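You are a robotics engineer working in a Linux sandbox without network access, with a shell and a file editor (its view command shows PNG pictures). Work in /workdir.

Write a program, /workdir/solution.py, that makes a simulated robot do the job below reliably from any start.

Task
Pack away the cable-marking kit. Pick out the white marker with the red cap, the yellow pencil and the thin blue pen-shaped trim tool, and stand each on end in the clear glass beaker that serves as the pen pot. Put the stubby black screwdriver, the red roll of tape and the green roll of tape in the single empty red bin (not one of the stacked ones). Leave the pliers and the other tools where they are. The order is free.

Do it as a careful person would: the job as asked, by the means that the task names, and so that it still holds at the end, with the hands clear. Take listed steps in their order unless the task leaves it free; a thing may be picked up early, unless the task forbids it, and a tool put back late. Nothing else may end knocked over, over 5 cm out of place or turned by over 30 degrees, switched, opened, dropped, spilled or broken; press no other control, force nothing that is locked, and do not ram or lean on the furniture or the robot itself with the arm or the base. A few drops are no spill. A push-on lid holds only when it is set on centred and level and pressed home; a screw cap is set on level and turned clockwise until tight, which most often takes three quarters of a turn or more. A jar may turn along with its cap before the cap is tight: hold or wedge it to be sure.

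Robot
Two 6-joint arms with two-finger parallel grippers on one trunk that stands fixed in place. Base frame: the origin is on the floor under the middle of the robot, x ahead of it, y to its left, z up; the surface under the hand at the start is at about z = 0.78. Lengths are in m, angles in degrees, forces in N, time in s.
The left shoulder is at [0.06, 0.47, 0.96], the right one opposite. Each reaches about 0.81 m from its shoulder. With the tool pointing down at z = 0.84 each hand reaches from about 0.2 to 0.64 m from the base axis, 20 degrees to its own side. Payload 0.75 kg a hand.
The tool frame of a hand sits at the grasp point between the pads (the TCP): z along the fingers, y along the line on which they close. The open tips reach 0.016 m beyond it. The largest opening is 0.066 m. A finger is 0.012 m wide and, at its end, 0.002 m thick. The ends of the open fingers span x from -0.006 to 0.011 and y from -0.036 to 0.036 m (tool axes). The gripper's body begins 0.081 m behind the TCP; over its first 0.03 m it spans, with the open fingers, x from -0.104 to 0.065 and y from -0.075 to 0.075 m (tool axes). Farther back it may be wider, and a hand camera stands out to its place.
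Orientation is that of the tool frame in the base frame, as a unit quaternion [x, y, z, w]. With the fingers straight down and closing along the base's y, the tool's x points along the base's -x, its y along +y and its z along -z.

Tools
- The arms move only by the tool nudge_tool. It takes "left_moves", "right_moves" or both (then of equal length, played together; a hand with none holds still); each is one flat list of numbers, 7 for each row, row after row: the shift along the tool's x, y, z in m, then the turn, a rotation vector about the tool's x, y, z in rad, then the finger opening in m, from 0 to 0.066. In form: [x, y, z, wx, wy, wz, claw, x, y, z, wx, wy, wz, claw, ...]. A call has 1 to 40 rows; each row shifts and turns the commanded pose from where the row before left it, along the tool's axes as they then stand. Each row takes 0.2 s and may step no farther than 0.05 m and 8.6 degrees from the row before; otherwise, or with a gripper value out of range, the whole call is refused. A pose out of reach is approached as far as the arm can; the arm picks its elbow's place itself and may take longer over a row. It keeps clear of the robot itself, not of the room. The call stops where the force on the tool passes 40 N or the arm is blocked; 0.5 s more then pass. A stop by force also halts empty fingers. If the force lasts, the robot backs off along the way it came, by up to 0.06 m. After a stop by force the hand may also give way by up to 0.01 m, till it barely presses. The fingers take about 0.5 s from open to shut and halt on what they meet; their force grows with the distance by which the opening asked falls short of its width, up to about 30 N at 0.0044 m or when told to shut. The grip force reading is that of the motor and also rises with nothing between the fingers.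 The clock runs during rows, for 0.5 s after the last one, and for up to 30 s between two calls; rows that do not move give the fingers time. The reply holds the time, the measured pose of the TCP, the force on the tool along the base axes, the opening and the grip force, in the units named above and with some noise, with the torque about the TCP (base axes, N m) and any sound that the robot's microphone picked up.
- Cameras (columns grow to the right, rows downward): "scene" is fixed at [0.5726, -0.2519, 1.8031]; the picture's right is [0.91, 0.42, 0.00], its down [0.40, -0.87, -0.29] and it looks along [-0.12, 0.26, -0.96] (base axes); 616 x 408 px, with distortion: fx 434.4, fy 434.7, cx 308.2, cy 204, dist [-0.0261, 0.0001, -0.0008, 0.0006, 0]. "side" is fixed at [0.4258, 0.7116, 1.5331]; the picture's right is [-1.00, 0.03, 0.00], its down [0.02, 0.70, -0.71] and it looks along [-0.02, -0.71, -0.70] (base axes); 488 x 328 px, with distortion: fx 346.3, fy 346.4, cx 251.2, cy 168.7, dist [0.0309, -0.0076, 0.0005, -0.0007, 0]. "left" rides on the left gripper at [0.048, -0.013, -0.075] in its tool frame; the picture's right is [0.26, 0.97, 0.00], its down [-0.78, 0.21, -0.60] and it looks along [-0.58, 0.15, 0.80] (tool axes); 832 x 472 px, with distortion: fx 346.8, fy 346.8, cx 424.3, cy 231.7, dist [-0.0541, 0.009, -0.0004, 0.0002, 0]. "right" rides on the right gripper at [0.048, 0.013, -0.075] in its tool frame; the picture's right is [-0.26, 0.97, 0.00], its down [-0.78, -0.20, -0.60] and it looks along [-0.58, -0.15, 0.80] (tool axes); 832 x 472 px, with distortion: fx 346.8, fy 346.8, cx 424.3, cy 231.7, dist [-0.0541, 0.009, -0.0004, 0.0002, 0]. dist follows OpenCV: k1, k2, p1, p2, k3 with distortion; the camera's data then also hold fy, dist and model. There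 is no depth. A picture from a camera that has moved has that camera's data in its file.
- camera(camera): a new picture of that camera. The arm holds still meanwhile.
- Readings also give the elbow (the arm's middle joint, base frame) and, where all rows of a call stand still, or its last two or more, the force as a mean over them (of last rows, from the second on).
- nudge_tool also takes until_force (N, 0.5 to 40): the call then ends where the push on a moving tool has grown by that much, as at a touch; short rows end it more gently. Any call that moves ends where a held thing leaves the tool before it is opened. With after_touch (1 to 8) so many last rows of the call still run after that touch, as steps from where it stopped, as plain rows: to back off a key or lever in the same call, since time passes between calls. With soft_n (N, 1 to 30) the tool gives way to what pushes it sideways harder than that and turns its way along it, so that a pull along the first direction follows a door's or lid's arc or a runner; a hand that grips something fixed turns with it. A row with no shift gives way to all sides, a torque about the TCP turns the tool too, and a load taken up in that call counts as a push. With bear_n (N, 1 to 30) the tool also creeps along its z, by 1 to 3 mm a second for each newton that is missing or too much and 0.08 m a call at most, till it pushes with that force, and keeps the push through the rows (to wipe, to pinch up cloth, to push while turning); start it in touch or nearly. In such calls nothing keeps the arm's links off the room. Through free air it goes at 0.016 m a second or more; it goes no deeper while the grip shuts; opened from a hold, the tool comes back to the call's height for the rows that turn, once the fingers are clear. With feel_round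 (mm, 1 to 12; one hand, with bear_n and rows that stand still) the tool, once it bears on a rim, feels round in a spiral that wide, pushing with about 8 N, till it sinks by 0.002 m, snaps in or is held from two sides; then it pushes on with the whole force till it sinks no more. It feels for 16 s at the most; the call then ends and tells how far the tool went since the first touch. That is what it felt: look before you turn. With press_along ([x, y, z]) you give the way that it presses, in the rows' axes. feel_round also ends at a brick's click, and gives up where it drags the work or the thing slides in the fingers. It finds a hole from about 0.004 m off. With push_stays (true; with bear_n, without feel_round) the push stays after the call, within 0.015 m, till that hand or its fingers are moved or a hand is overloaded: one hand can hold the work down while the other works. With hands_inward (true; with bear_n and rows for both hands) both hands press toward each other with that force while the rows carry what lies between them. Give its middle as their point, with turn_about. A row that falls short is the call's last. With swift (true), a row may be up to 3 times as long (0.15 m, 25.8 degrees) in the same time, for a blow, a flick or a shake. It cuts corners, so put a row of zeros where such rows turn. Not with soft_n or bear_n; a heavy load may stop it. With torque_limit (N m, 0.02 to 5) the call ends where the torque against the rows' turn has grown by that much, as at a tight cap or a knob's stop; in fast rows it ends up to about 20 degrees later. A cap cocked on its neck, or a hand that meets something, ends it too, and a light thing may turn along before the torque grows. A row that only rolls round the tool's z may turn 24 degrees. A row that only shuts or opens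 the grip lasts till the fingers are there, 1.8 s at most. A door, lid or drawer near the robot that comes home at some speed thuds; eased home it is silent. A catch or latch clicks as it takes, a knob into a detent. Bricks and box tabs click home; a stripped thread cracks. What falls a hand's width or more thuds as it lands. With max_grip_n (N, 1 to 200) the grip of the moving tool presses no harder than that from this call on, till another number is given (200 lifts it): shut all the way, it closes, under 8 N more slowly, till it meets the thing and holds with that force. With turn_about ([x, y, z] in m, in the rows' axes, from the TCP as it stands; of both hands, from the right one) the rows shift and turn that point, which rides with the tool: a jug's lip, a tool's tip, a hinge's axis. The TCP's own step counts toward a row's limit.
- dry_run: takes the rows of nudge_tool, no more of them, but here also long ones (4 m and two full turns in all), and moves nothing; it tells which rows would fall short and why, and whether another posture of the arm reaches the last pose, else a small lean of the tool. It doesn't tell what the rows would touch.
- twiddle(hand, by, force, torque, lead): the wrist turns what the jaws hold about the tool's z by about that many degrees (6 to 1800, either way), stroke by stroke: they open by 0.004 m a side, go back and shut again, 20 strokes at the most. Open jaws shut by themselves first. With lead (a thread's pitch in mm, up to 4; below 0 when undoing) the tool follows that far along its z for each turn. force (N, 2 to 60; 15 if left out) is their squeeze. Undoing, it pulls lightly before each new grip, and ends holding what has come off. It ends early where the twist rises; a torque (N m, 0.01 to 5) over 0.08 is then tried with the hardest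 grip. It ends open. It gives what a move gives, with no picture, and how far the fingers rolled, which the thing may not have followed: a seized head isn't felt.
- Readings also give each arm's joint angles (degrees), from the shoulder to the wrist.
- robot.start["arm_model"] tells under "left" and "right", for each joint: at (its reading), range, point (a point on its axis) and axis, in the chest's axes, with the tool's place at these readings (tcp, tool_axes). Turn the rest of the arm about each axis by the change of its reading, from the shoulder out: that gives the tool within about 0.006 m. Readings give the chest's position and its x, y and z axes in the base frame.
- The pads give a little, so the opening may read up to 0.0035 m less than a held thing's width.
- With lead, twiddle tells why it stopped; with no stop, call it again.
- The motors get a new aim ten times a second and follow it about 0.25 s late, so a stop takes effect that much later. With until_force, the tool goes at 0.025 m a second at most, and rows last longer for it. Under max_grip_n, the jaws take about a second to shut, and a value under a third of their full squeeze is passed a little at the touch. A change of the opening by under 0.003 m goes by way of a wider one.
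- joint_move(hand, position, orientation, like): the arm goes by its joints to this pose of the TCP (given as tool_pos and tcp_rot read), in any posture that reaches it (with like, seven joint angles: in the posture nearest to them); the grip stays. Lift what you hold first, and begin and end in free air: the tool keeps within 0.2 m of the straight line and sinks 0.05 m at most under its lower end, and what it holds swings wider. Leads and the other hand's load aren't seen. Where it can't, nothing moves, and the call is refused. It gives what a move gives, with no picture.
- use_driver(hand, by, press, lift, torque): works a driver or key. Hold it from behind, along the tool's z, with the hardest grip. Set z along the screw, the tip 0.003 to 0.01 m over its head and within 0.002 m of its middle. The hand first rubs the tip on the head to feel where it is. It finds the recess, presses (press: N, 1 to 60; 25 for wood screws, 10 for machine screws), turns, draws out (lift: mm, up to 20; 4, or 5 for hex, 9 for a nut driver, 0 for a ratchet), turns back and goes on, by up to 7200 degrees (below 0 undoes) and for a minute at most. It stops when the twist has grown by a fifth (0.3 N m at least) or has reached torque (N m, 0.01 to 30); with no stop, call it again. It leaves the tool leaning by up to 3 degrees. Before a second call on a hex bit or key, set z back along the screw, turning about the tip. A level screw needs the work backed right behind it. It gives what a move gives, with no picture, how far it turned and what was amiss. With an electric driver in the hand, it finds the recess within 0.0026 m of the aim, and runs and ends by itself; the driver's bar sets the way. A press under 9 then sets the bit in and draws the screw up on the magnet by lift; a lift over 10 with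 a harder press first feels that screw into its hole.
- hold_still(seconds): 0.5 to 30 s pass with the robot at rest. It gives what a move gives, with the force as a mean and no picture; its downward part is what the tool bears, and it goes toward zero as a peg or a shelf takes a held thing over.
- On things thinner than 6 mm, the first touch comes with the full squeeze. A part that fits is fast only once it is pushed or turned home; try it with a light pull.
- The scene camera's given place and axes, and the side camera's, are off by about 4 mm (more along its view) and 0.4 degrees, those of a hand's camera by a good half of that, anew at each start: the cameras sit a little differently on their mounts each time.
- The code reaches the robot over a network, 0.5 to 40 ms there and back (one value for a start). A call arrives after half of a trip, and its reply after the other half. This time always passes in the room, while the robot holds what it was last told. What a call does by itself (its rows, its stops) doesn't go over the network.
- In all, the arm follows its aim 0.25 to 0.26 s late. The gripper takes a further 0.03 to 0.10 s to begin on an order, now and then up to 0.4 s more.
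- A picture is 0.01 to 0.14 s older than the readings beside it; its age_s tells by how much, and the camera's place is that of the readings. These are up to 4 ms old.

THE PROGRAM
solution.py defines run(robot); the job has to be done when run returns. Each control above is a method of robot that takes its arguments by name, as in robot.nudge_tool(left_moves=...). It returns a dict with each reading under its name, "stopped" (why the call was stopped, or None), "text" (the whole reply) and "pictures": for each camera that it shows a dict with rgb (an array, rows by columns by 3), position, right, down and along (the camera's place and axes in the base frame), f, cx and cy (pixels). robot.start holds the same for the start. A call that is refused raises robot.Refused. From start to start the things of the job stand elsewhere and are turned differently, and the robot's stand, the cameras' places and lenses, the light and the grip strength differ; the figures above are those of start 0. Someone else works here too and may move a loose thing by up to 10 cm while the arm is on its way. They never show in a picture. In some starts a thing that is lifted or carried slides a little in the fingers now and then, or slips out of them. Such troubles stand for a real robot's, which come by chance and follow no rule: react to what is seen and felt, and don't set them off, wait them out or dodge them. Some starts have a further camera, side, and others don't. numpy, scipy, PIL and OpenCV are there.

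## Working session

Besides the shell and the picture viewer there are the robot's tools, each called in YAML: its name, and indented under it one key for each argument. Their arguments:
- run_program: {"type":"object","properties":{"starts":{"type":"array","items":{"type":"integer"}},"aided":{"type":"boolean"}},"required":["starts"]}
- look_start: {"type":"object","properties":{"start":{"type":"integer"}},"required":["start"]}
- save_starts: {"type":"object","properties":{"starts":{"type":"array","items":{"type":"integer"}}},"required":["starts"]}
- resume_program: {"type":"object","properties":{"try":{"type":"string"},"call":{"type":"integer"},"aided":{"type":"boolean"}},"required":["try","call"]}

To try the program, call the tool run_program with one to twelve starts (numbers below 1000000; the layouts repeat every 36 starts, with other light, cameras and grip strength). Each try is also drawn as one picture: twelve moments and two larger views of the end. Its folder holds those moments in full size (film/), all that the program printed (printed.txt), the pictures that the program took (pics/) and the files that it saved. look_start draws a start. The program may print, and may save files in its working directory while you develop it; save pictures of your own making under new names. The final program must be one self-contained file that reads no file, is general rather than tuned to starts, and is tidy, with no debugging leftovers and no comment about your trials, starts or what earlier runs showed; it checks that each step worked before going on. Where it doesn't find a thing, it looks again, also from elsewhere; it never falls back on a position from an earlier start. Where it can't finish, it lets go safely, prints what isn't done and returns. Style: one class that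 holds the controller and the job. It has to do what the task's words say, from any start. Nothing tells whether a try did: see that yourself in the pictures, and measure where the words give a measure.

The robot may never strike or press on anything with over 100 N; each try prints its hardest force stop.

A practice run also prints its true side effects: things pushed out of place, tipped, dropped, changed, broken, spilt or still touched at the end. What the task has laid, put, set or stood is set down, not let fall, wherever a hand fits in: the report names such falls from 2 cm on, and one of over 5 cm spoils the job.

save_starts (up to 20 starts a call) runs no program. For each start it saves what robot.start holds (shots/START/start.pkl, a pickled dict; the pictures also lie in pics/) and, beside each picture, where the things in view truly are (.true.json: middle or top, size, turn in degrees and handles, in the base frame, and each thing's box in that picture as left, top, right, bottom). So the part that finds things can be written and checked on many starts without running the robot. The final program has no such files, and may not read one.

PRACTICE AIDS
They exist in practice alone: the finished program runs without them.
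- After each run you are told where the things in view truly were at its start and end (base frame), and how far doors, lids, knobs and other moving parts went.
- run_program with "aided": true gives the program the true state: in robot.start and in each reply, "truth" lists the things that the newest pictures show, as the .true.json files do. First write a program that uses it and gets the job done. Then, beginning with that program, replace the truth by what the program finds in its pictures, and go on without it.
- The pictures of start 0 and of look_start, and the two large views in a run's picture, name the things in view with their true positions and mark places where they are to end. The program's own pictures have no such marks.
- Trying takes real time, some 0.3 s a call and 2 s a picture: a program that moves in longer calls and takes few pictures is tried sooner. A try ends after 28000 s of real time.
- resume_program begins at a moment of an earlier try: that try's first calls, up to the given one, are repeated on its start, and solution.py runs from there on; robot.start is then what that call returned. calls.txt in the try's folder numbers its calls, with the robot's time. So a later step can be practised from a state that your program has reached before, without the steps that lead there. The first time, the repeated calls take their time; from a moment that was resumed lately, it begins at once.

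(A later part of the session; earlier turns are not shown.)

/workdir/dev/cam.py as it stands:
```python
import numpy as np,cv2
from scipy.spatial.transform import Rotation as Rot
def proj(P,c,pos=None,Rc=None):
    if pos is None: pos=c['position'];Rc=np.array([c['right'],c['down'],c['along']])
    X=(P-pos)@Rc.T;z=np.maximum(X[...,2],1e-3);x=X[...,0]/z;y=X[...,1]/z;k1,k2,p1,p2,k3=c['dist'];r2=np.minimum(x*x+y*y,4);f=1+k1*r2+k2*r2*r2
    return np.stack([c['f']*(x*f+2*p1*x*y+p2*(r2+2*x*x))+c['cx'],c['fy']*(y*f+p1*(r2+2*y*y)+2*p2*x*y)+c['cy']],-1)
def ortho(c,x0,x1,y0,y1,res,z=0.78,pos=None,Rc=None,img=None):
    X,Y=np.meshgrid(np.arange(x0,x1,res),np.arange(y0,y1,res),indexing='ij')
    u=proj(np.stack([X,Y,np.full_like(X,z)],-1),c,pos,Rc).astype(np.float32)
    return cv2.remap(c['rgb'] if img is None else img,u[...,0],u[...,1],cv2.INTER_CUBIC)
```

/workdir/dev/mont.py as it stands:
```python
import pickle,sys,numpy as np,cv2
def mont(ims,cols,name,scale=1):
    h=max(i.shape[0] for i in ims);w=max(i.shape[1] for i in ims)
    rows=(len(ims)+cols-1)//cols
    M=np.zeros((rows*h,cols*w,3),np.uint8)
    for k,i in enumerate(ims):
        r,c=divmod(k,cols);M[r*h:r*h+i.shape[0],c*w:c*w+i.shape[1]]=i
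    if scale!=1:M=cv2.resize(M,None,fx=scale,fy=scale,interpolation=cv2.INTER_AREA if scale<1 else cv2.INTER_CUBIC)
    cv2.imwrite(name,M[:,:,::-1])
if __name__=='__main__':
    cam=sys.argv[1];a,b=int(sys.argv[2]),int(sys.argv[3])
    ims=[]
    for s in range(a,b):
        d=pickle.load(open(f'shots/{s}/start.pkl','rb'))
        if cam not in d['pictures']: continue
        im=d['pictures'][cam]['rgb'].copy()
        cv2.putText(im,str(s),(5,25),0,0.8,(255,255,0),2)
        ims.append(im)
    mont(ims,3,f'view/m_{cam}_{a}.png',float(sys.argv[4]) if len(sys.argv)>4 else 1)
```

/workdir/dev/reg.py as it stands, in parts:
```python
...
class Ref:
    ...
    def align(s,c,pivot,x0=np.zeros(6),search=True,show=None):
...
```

View /workdir/view/a.png

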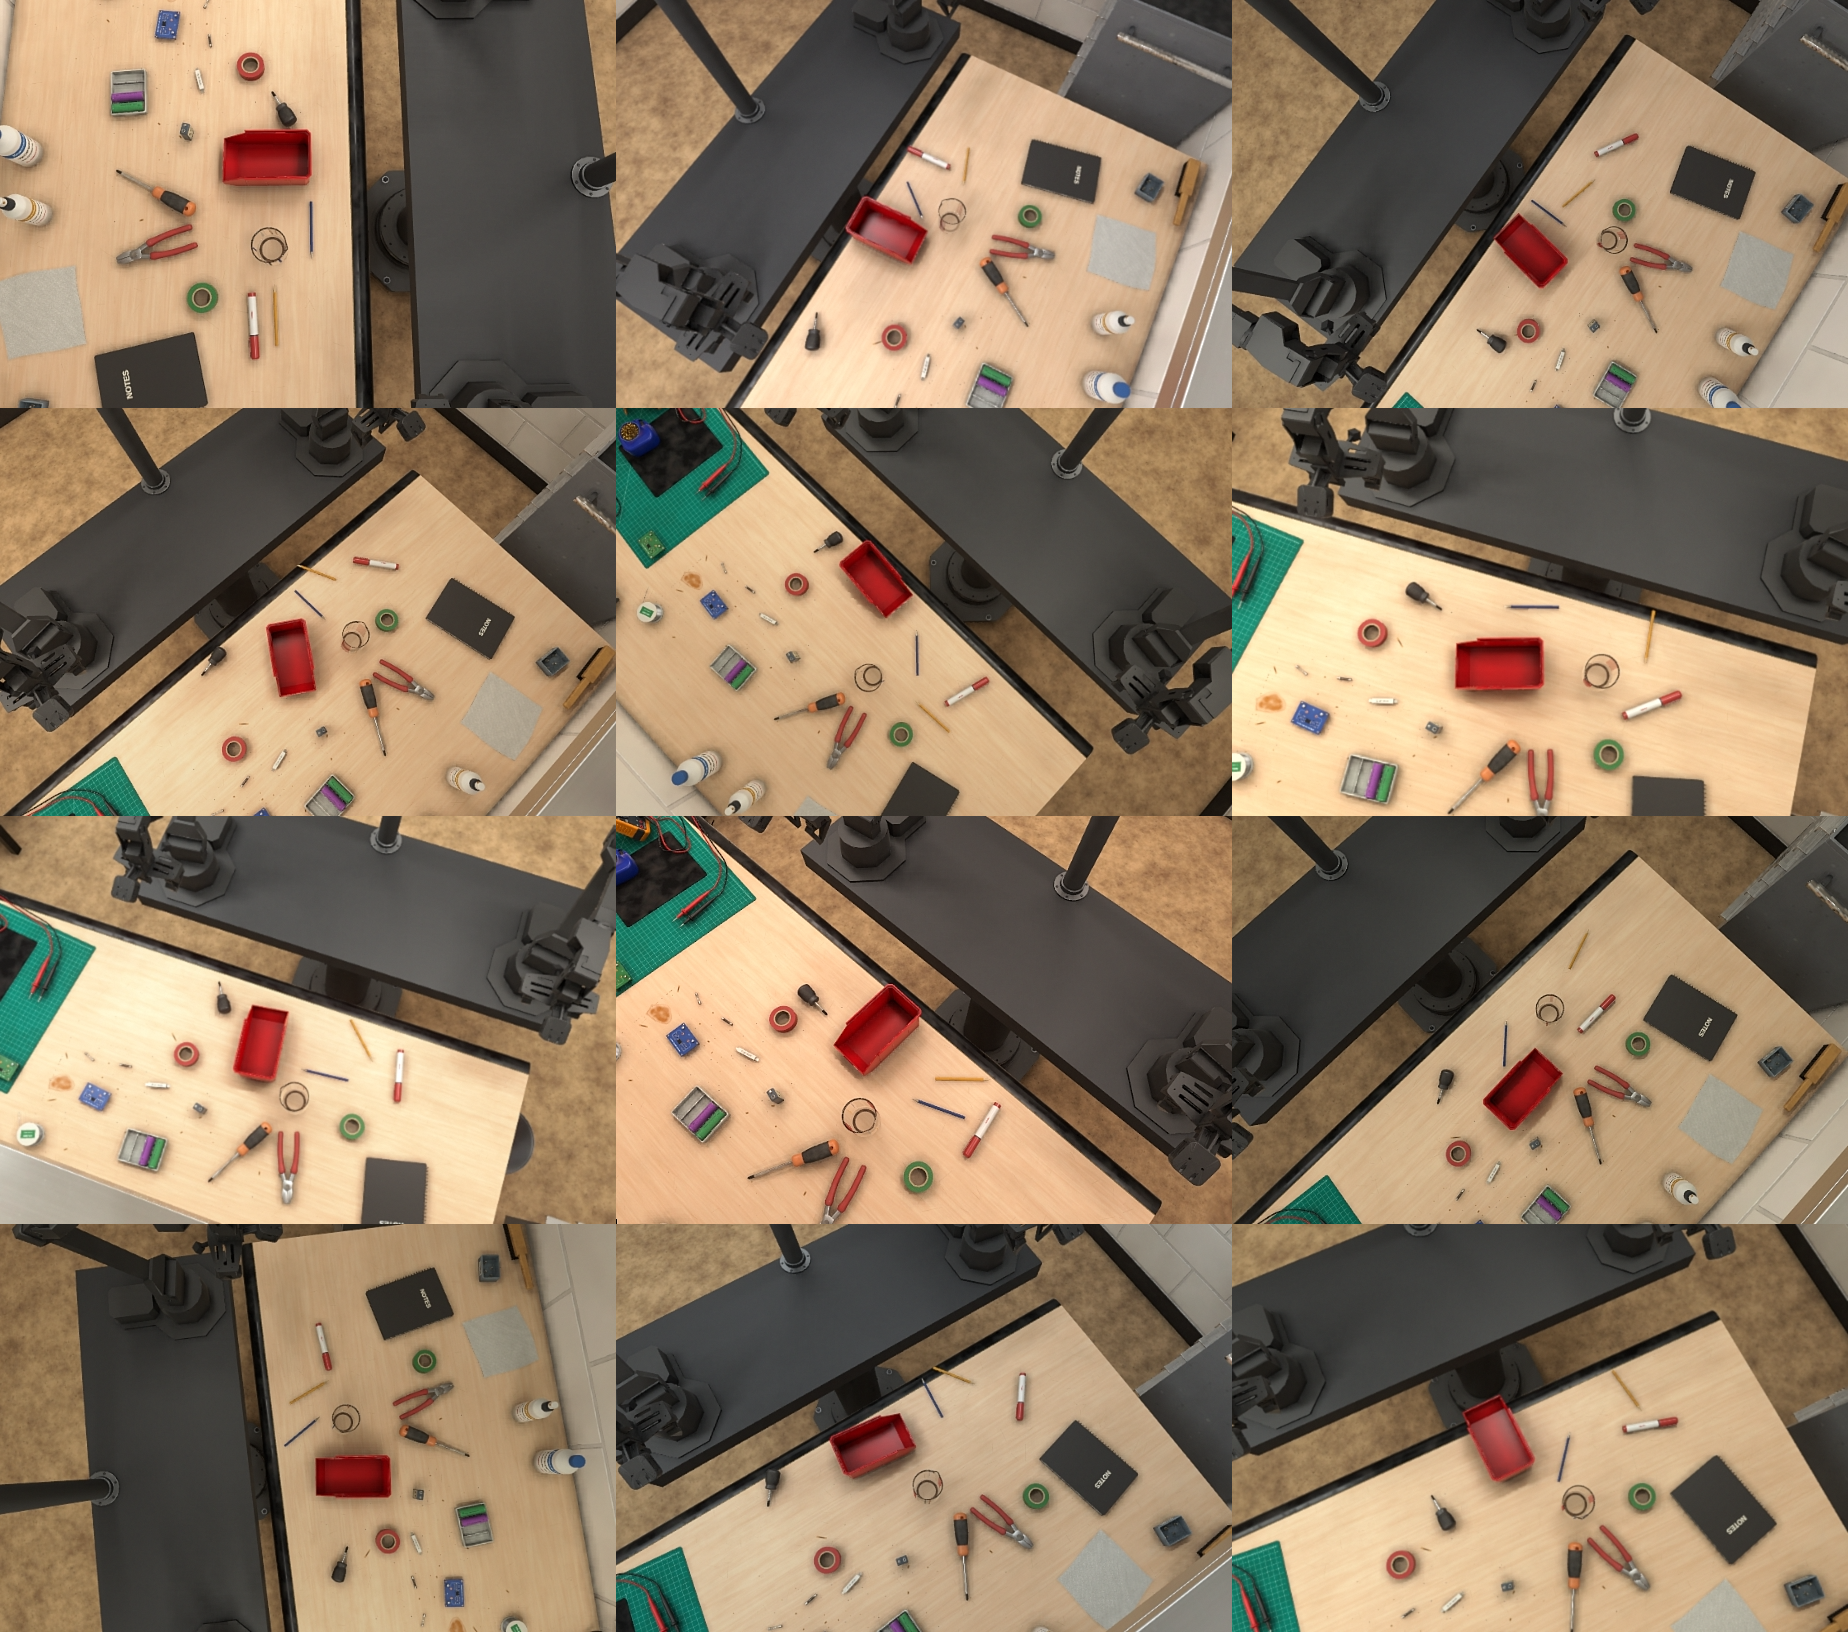

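View /workdir/view/b.png

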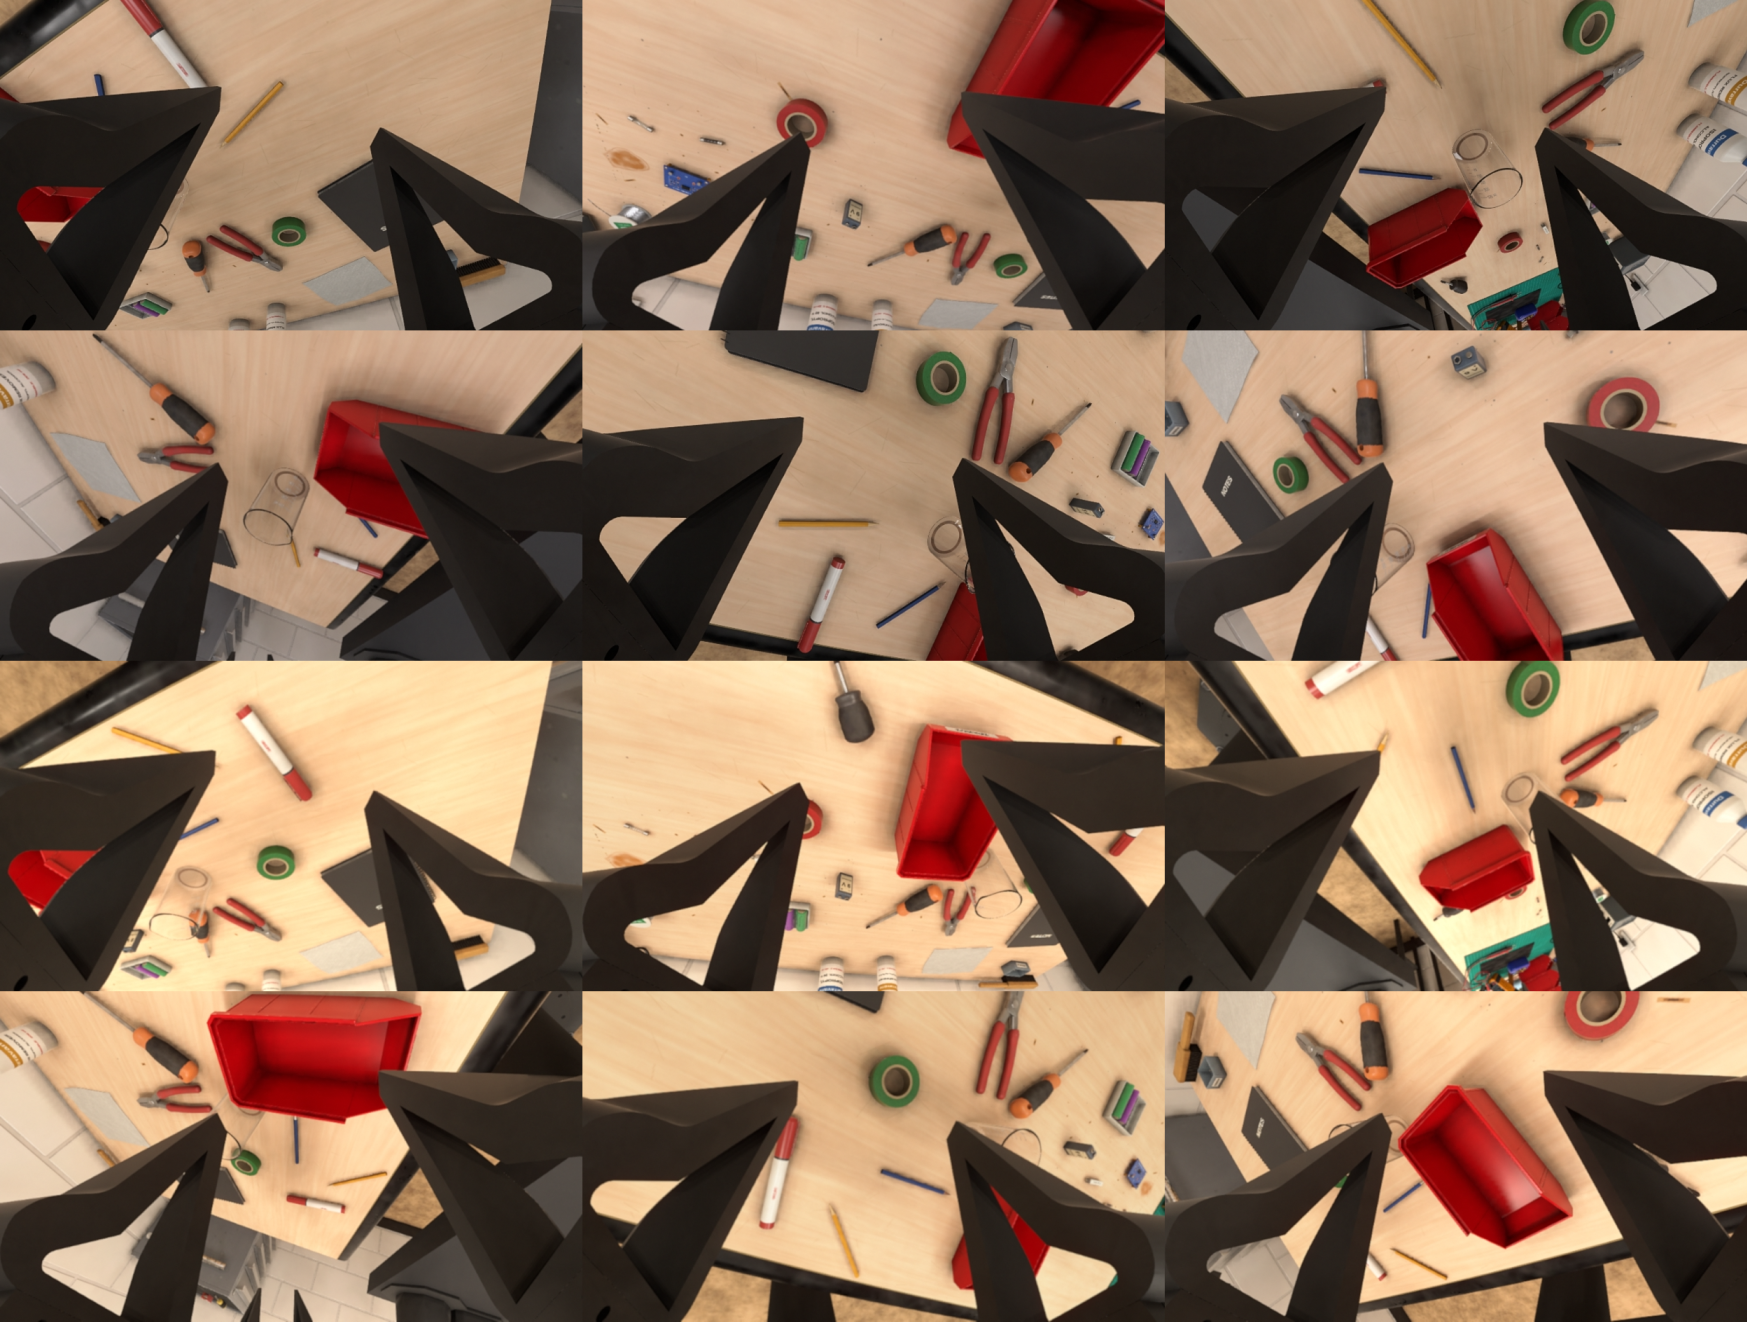

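```bash
cd /workdir; cat > dev/t8.py <<'EOF'
import pickle,sys,time
from reg import *
for run in sys.argv[1:]:
    L=pickle.load(open(run+'/log.pkl','rb'))
    ref=Ref([r for k,r,c in L if k=='cam' and c=='scene'][0]['pictures']['scene'])
    last=L[0][1];out=[];s=run;t=time.time()
    for k,r,c in L:
        if k=='move': last=r
        if k=='cam' and c in('left','right'):
            o=ref.align(r['pictures'][c],np.array(last[c+'_tool_pos']))
            s+=' | %s %.2f %5d %4.1f'%(c[0],o[1],o[2],np.degrees(np.linalg.norm(o[0][3:])))
            p=dict(r['pictures'][c]);p.pop('rgb');out.append((c,last,p,o))
    print(s,'%.0fs'%(time.time()-t));pickle.dump(out,open(run+'/reg.pkl','wb'))
EOF
python3 dev/t8.py runs/007_start3* > /tmp/a.txt & python3 dev/t8.py runs/007_start4* > /tmp/b.txt; wait; cat /tmp/a.txt /tmp/b.txt; python3 - <<'EOF'
import pickle,numpy as np
L=pickle.load(open('/workdir/runs/007_start41/log.pkl','rb'))
print(L[2][1].keys()); print(L[2][1]['truth'][:2]); print(L[4][1]['text'])
for s in range(36,48):
    L=pickle.load(open(f'/workdir/runs/007_start{s}/log.pkl','rb'));print(s,L[0][1]['chest position'],list(L[0][1]['pictures']),np.round(L[2][1]['pictures']['scene']['position'],2))
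EOF
```

```text
runs/007_start36 | l 0.88 43571  6.7 | r 0.85 42197  4.9 | l 0.84 26168  6.6 | r 0.85 27272  4.6 | l 0.87 40179  6.7 | r 0.87 39701  4.5 26s
runs/007_start37 | l 0.87 52711  5.3 | r 0.89 48034  2.4 | l 0.84 31384  5.7 | r 0.83 32791  2.4 | l 0.85 44400  5.9 | r 0.87 42012  2.5 21s
runs/007_start38 | l 0.90 57897  2.7 | r 0.89 43366  2.9 | l 0.80 18976  2.4 | r 0.86 24779  2.9 | l 0.87 40001  1.9 | r 0.86 34633  2.9 20s
runs/007_start39 | l 0.86 53272  1.0 | r 0.88 52246  2.6 | l 0.77 18570  1.1 | r 0.83 20851  2.1 | l 0.84 35287  1.2 | r 0.86 34803  1.8 17s
runs/007_start40 | l 0.89 54107  4.0 | r 0.89 54428  1.8 | l 0.85 28610  4.2 | r 0.88 33620  2.0 | l 0.85 39933  4.3 | r 0.88 36115  2.1 23s
runs/007_start41 | l 0.88 47412  7.3 | r 0.86 42036  6.7 | l 0.82 30736  7.9 | r 0.86 26637  6.4 | l 0.86 44923  8.2 | r 0.88 35997  6.3 22s
runs/007_start42 | l 0.86 54542  2.9 | r 0.83 45762  5.3 | l 0.83 30499  2.6 | r 0.79 22939  5.7 | l 0.85 49902  2.6 | r 0.83 33649  5.7 21s
runs/007_start43 | l 0.88 36392  0.5 | r 0.89 53595  0.7 | l 0.82 24474  0.3 | r 0.85 25747  0.9 | l 0.87 42600  0.4 | r 0.88 33395  1.1 19s
runs/007_start44 | l 0.86 45428  3.4 | r 0.88 43562  1.5 | l 0.84 24108  2.9 | r 0.83 22942  1.3 | l 0.85 35005  2.6 | r 0.86 34850  1.1 18s
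runs/007_start45 | l 0.87 55926  2.5 | r 0.85 42377  4.6 | l 0.83 27219  2.7 | r 0.85 28814  4.8 | l 0.86 50145  2.7 | r 0.88 42461  5.0 26s
runs/007_start46 | l 0.88 58306  4.3 | r 0.89 57431  2.5 | l 0.85 26422  4.2 | r 0.86 28488  2.3 | l 0.88 41991  3.9 | r 0.87 36696  2.4 24s
runs/007_start47 | l 0.88 59506  3.8 | r 0.90 57334  3.1 | l 0.83 25417  4.1 | r 0.86 26798  3.3 | l 0.85 42140  4.3 | r 0.87 34344  3.1 25s
dict_keys(['stopped', 'text', 'taken', 'truth', 'pictures'])
[{'name': 'marker pen', 'centre': [0.432, 0.215, 0.789], 'size': [0.135, 0.02, 0.018], 'yaw': 127.0, 'tilt': 0, 'foot_top_z': [0.78, 0.798]}, {'name': 'lab beaker', 'centre': [0.403, 0.083, 0.827], 'size': [0.075, 0.071, 0.095], 'yaw': 131.0, 'tilt': 0, 'foot_top_z': [0.78, 0.875]}]
time_s: 7.3
left_tool_pos: [0.3596, 0.2608, 0.9985]
left_tcp_rot: [0.3, 0.954, -0.001, -0.002]
left_force: [-10.7, 9.0, -4.4]
left_ft_torque: [0.24, 0.24, 0.0]
left_gripper_width: 0.0659
left_gripper_force: 0.0
left_joint angles: [34.8, 2.4, 0.0, 98.9, 0.2, 78.9, -0.1]
left_elbow: [0.1195, 0.428, 1.2547]
right_tool_pos: [0.359, -0.2603, 0.9978]
right_tcp_rot: [-0.301, 0.953, 0.001, -0.001]
right_force: [-10.5, -8.4, -4.0]
right_ft_torque: [-0.33, 0.28, 0.02]
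right_gripper_width: 0.066
right_gripper_force: 0.0
right_joint angles: [35.0, 2.3, 0.0, 99.2, 0.2, 78.7, -0.2]
right_elbow: [0.1203, -0.4301, 1.2558]
left joints allow a turn about the tool's z of: [170.0, -170.0]
right joints allow a turn about the tool's z of: [170.0, -170.0]
chest position: [-0.0, -0.0, 0.9599]
chest axes: [[1.0, 0.0, 0.0], [0.0, 1.0, 0.0], [0.0, 0.0, 1.0]]
36 [-0.0, 0.0002, 0.96] ['scene', 'right', 'left', 'side'] [0.39 0.24 1.84]
37 [-0.0001, -0.0002, 0.9601] ['scene', 'right', 'left', 'side'] [ 0.56 -0.32  1.83]
38 [-0.0001, 0.0, 0.96] ['scene', 'right', 'left', 'side'] [ 0.42 -0.07  1.87]
39 [0.0001, 0.0001, 0.96] ['scene', 'right', 'left', 'side'] [ 0.62 -0.13  1.87]
40 [-0.0001, -0.0, 0.96] ['scene', 'right', 'left', 'side'] [0.46 0.08 1.85]
41 [-0.0, -0.0, 0.9599] ['scene', 'right', 'left', 'side'] [ 0.53 -0.    1.86]
42 [0.0001, 0.0001, 0.9601] ['scene', 'right', 'left', 'side'] [0.7  0.08 2.15]
43 [0.0, -0.0001, 0.9601] ['scene', 'right', 'left', 'side'] [0.57 0.19 1.78]
44 [-0.0, -0.0, 0.96] ['scene', 'right', 'left', 'side'] [0.6  0.01 1.87]
45 [-0.0001, 0.0002, 0.9599] ['scene', 'right', 'left', 'side'] [ 0.34 -0.01  1.86]
46 [0.0001, 0.0001, 0.9599] ['scene', 'right', 'left', 'side'] [ 0.67 -0.13  1.84]
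47 [0.0001, 0.0, 0.96] ['scene', 'right', 'left', 'side'] [ 0.64 -0.06  1.88]
```

```bash
cd /workdir; cat > dev/v2.py <<'EOF'
import pickle,sys
from reg import *
from mont import mont
names=['marker pen','pencil','trim tool','stubby screwdriver','insulating tape','lab beaker']
best={n:[] for n in names}
for s in range(36,48):
    L=pickle.load(open(f'runs/007_start{s}/log.pkl','rb'));G=pickle.load(open(f'runs/007_start{s}/reg.pkl','rb'))
    T=L[2][1]['truth'];P=[r['pictures'][c] for k,r,c in L if k=='cam' and c in('left','right')]
    for p,g in zip(P,G):
        pos,Rc=g[3][4:6]
        for t in T:
            if t['name'] in names:
                c=np.array(t['centre']);a=np.radians(t['yaw']+(90 if t['name'] in('pencil','trim tool') else 0))
                if t['name']=='lab beaker':c[2]=.875
                if t['name']=='insulating tape':c[2]=.799
                U,V=np.meshgrid(np.arange(-.085,.085,.0004),np.arange(-.05,.05,.0004))
                X=c+U[...,None]*[np.cos(a),np.sin(a),0]+V[...,None]*[np.sin(a),-np.cos(a),0]
                u=proj(X,p,pos,Rc).astype(np.float32);im=cv2.remap(p['rgb'],u[...,0],u[...,1],cv2.INTER_CUBIC)
                d=c-pos
                if (im[60:190].max(2)<70).mean()<(.2 if 'stub' in t['name'] else .03):
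                    for k in range(-8,9):cv2.line(im,(int(212.5+k*25),0),(int(212.5+k*25),10+10*(k%5==0)),(0,0,255))
                    best[t['name']].append((np.linalg.norm(d)**2/-d[2],im))
mont([im for n in names for _,im in sorted(best[n],key=lambda a:a[0])[:4]],4,'view/a.png')
EOF
python3 dev/v2.py
```

```text
(no output)
```

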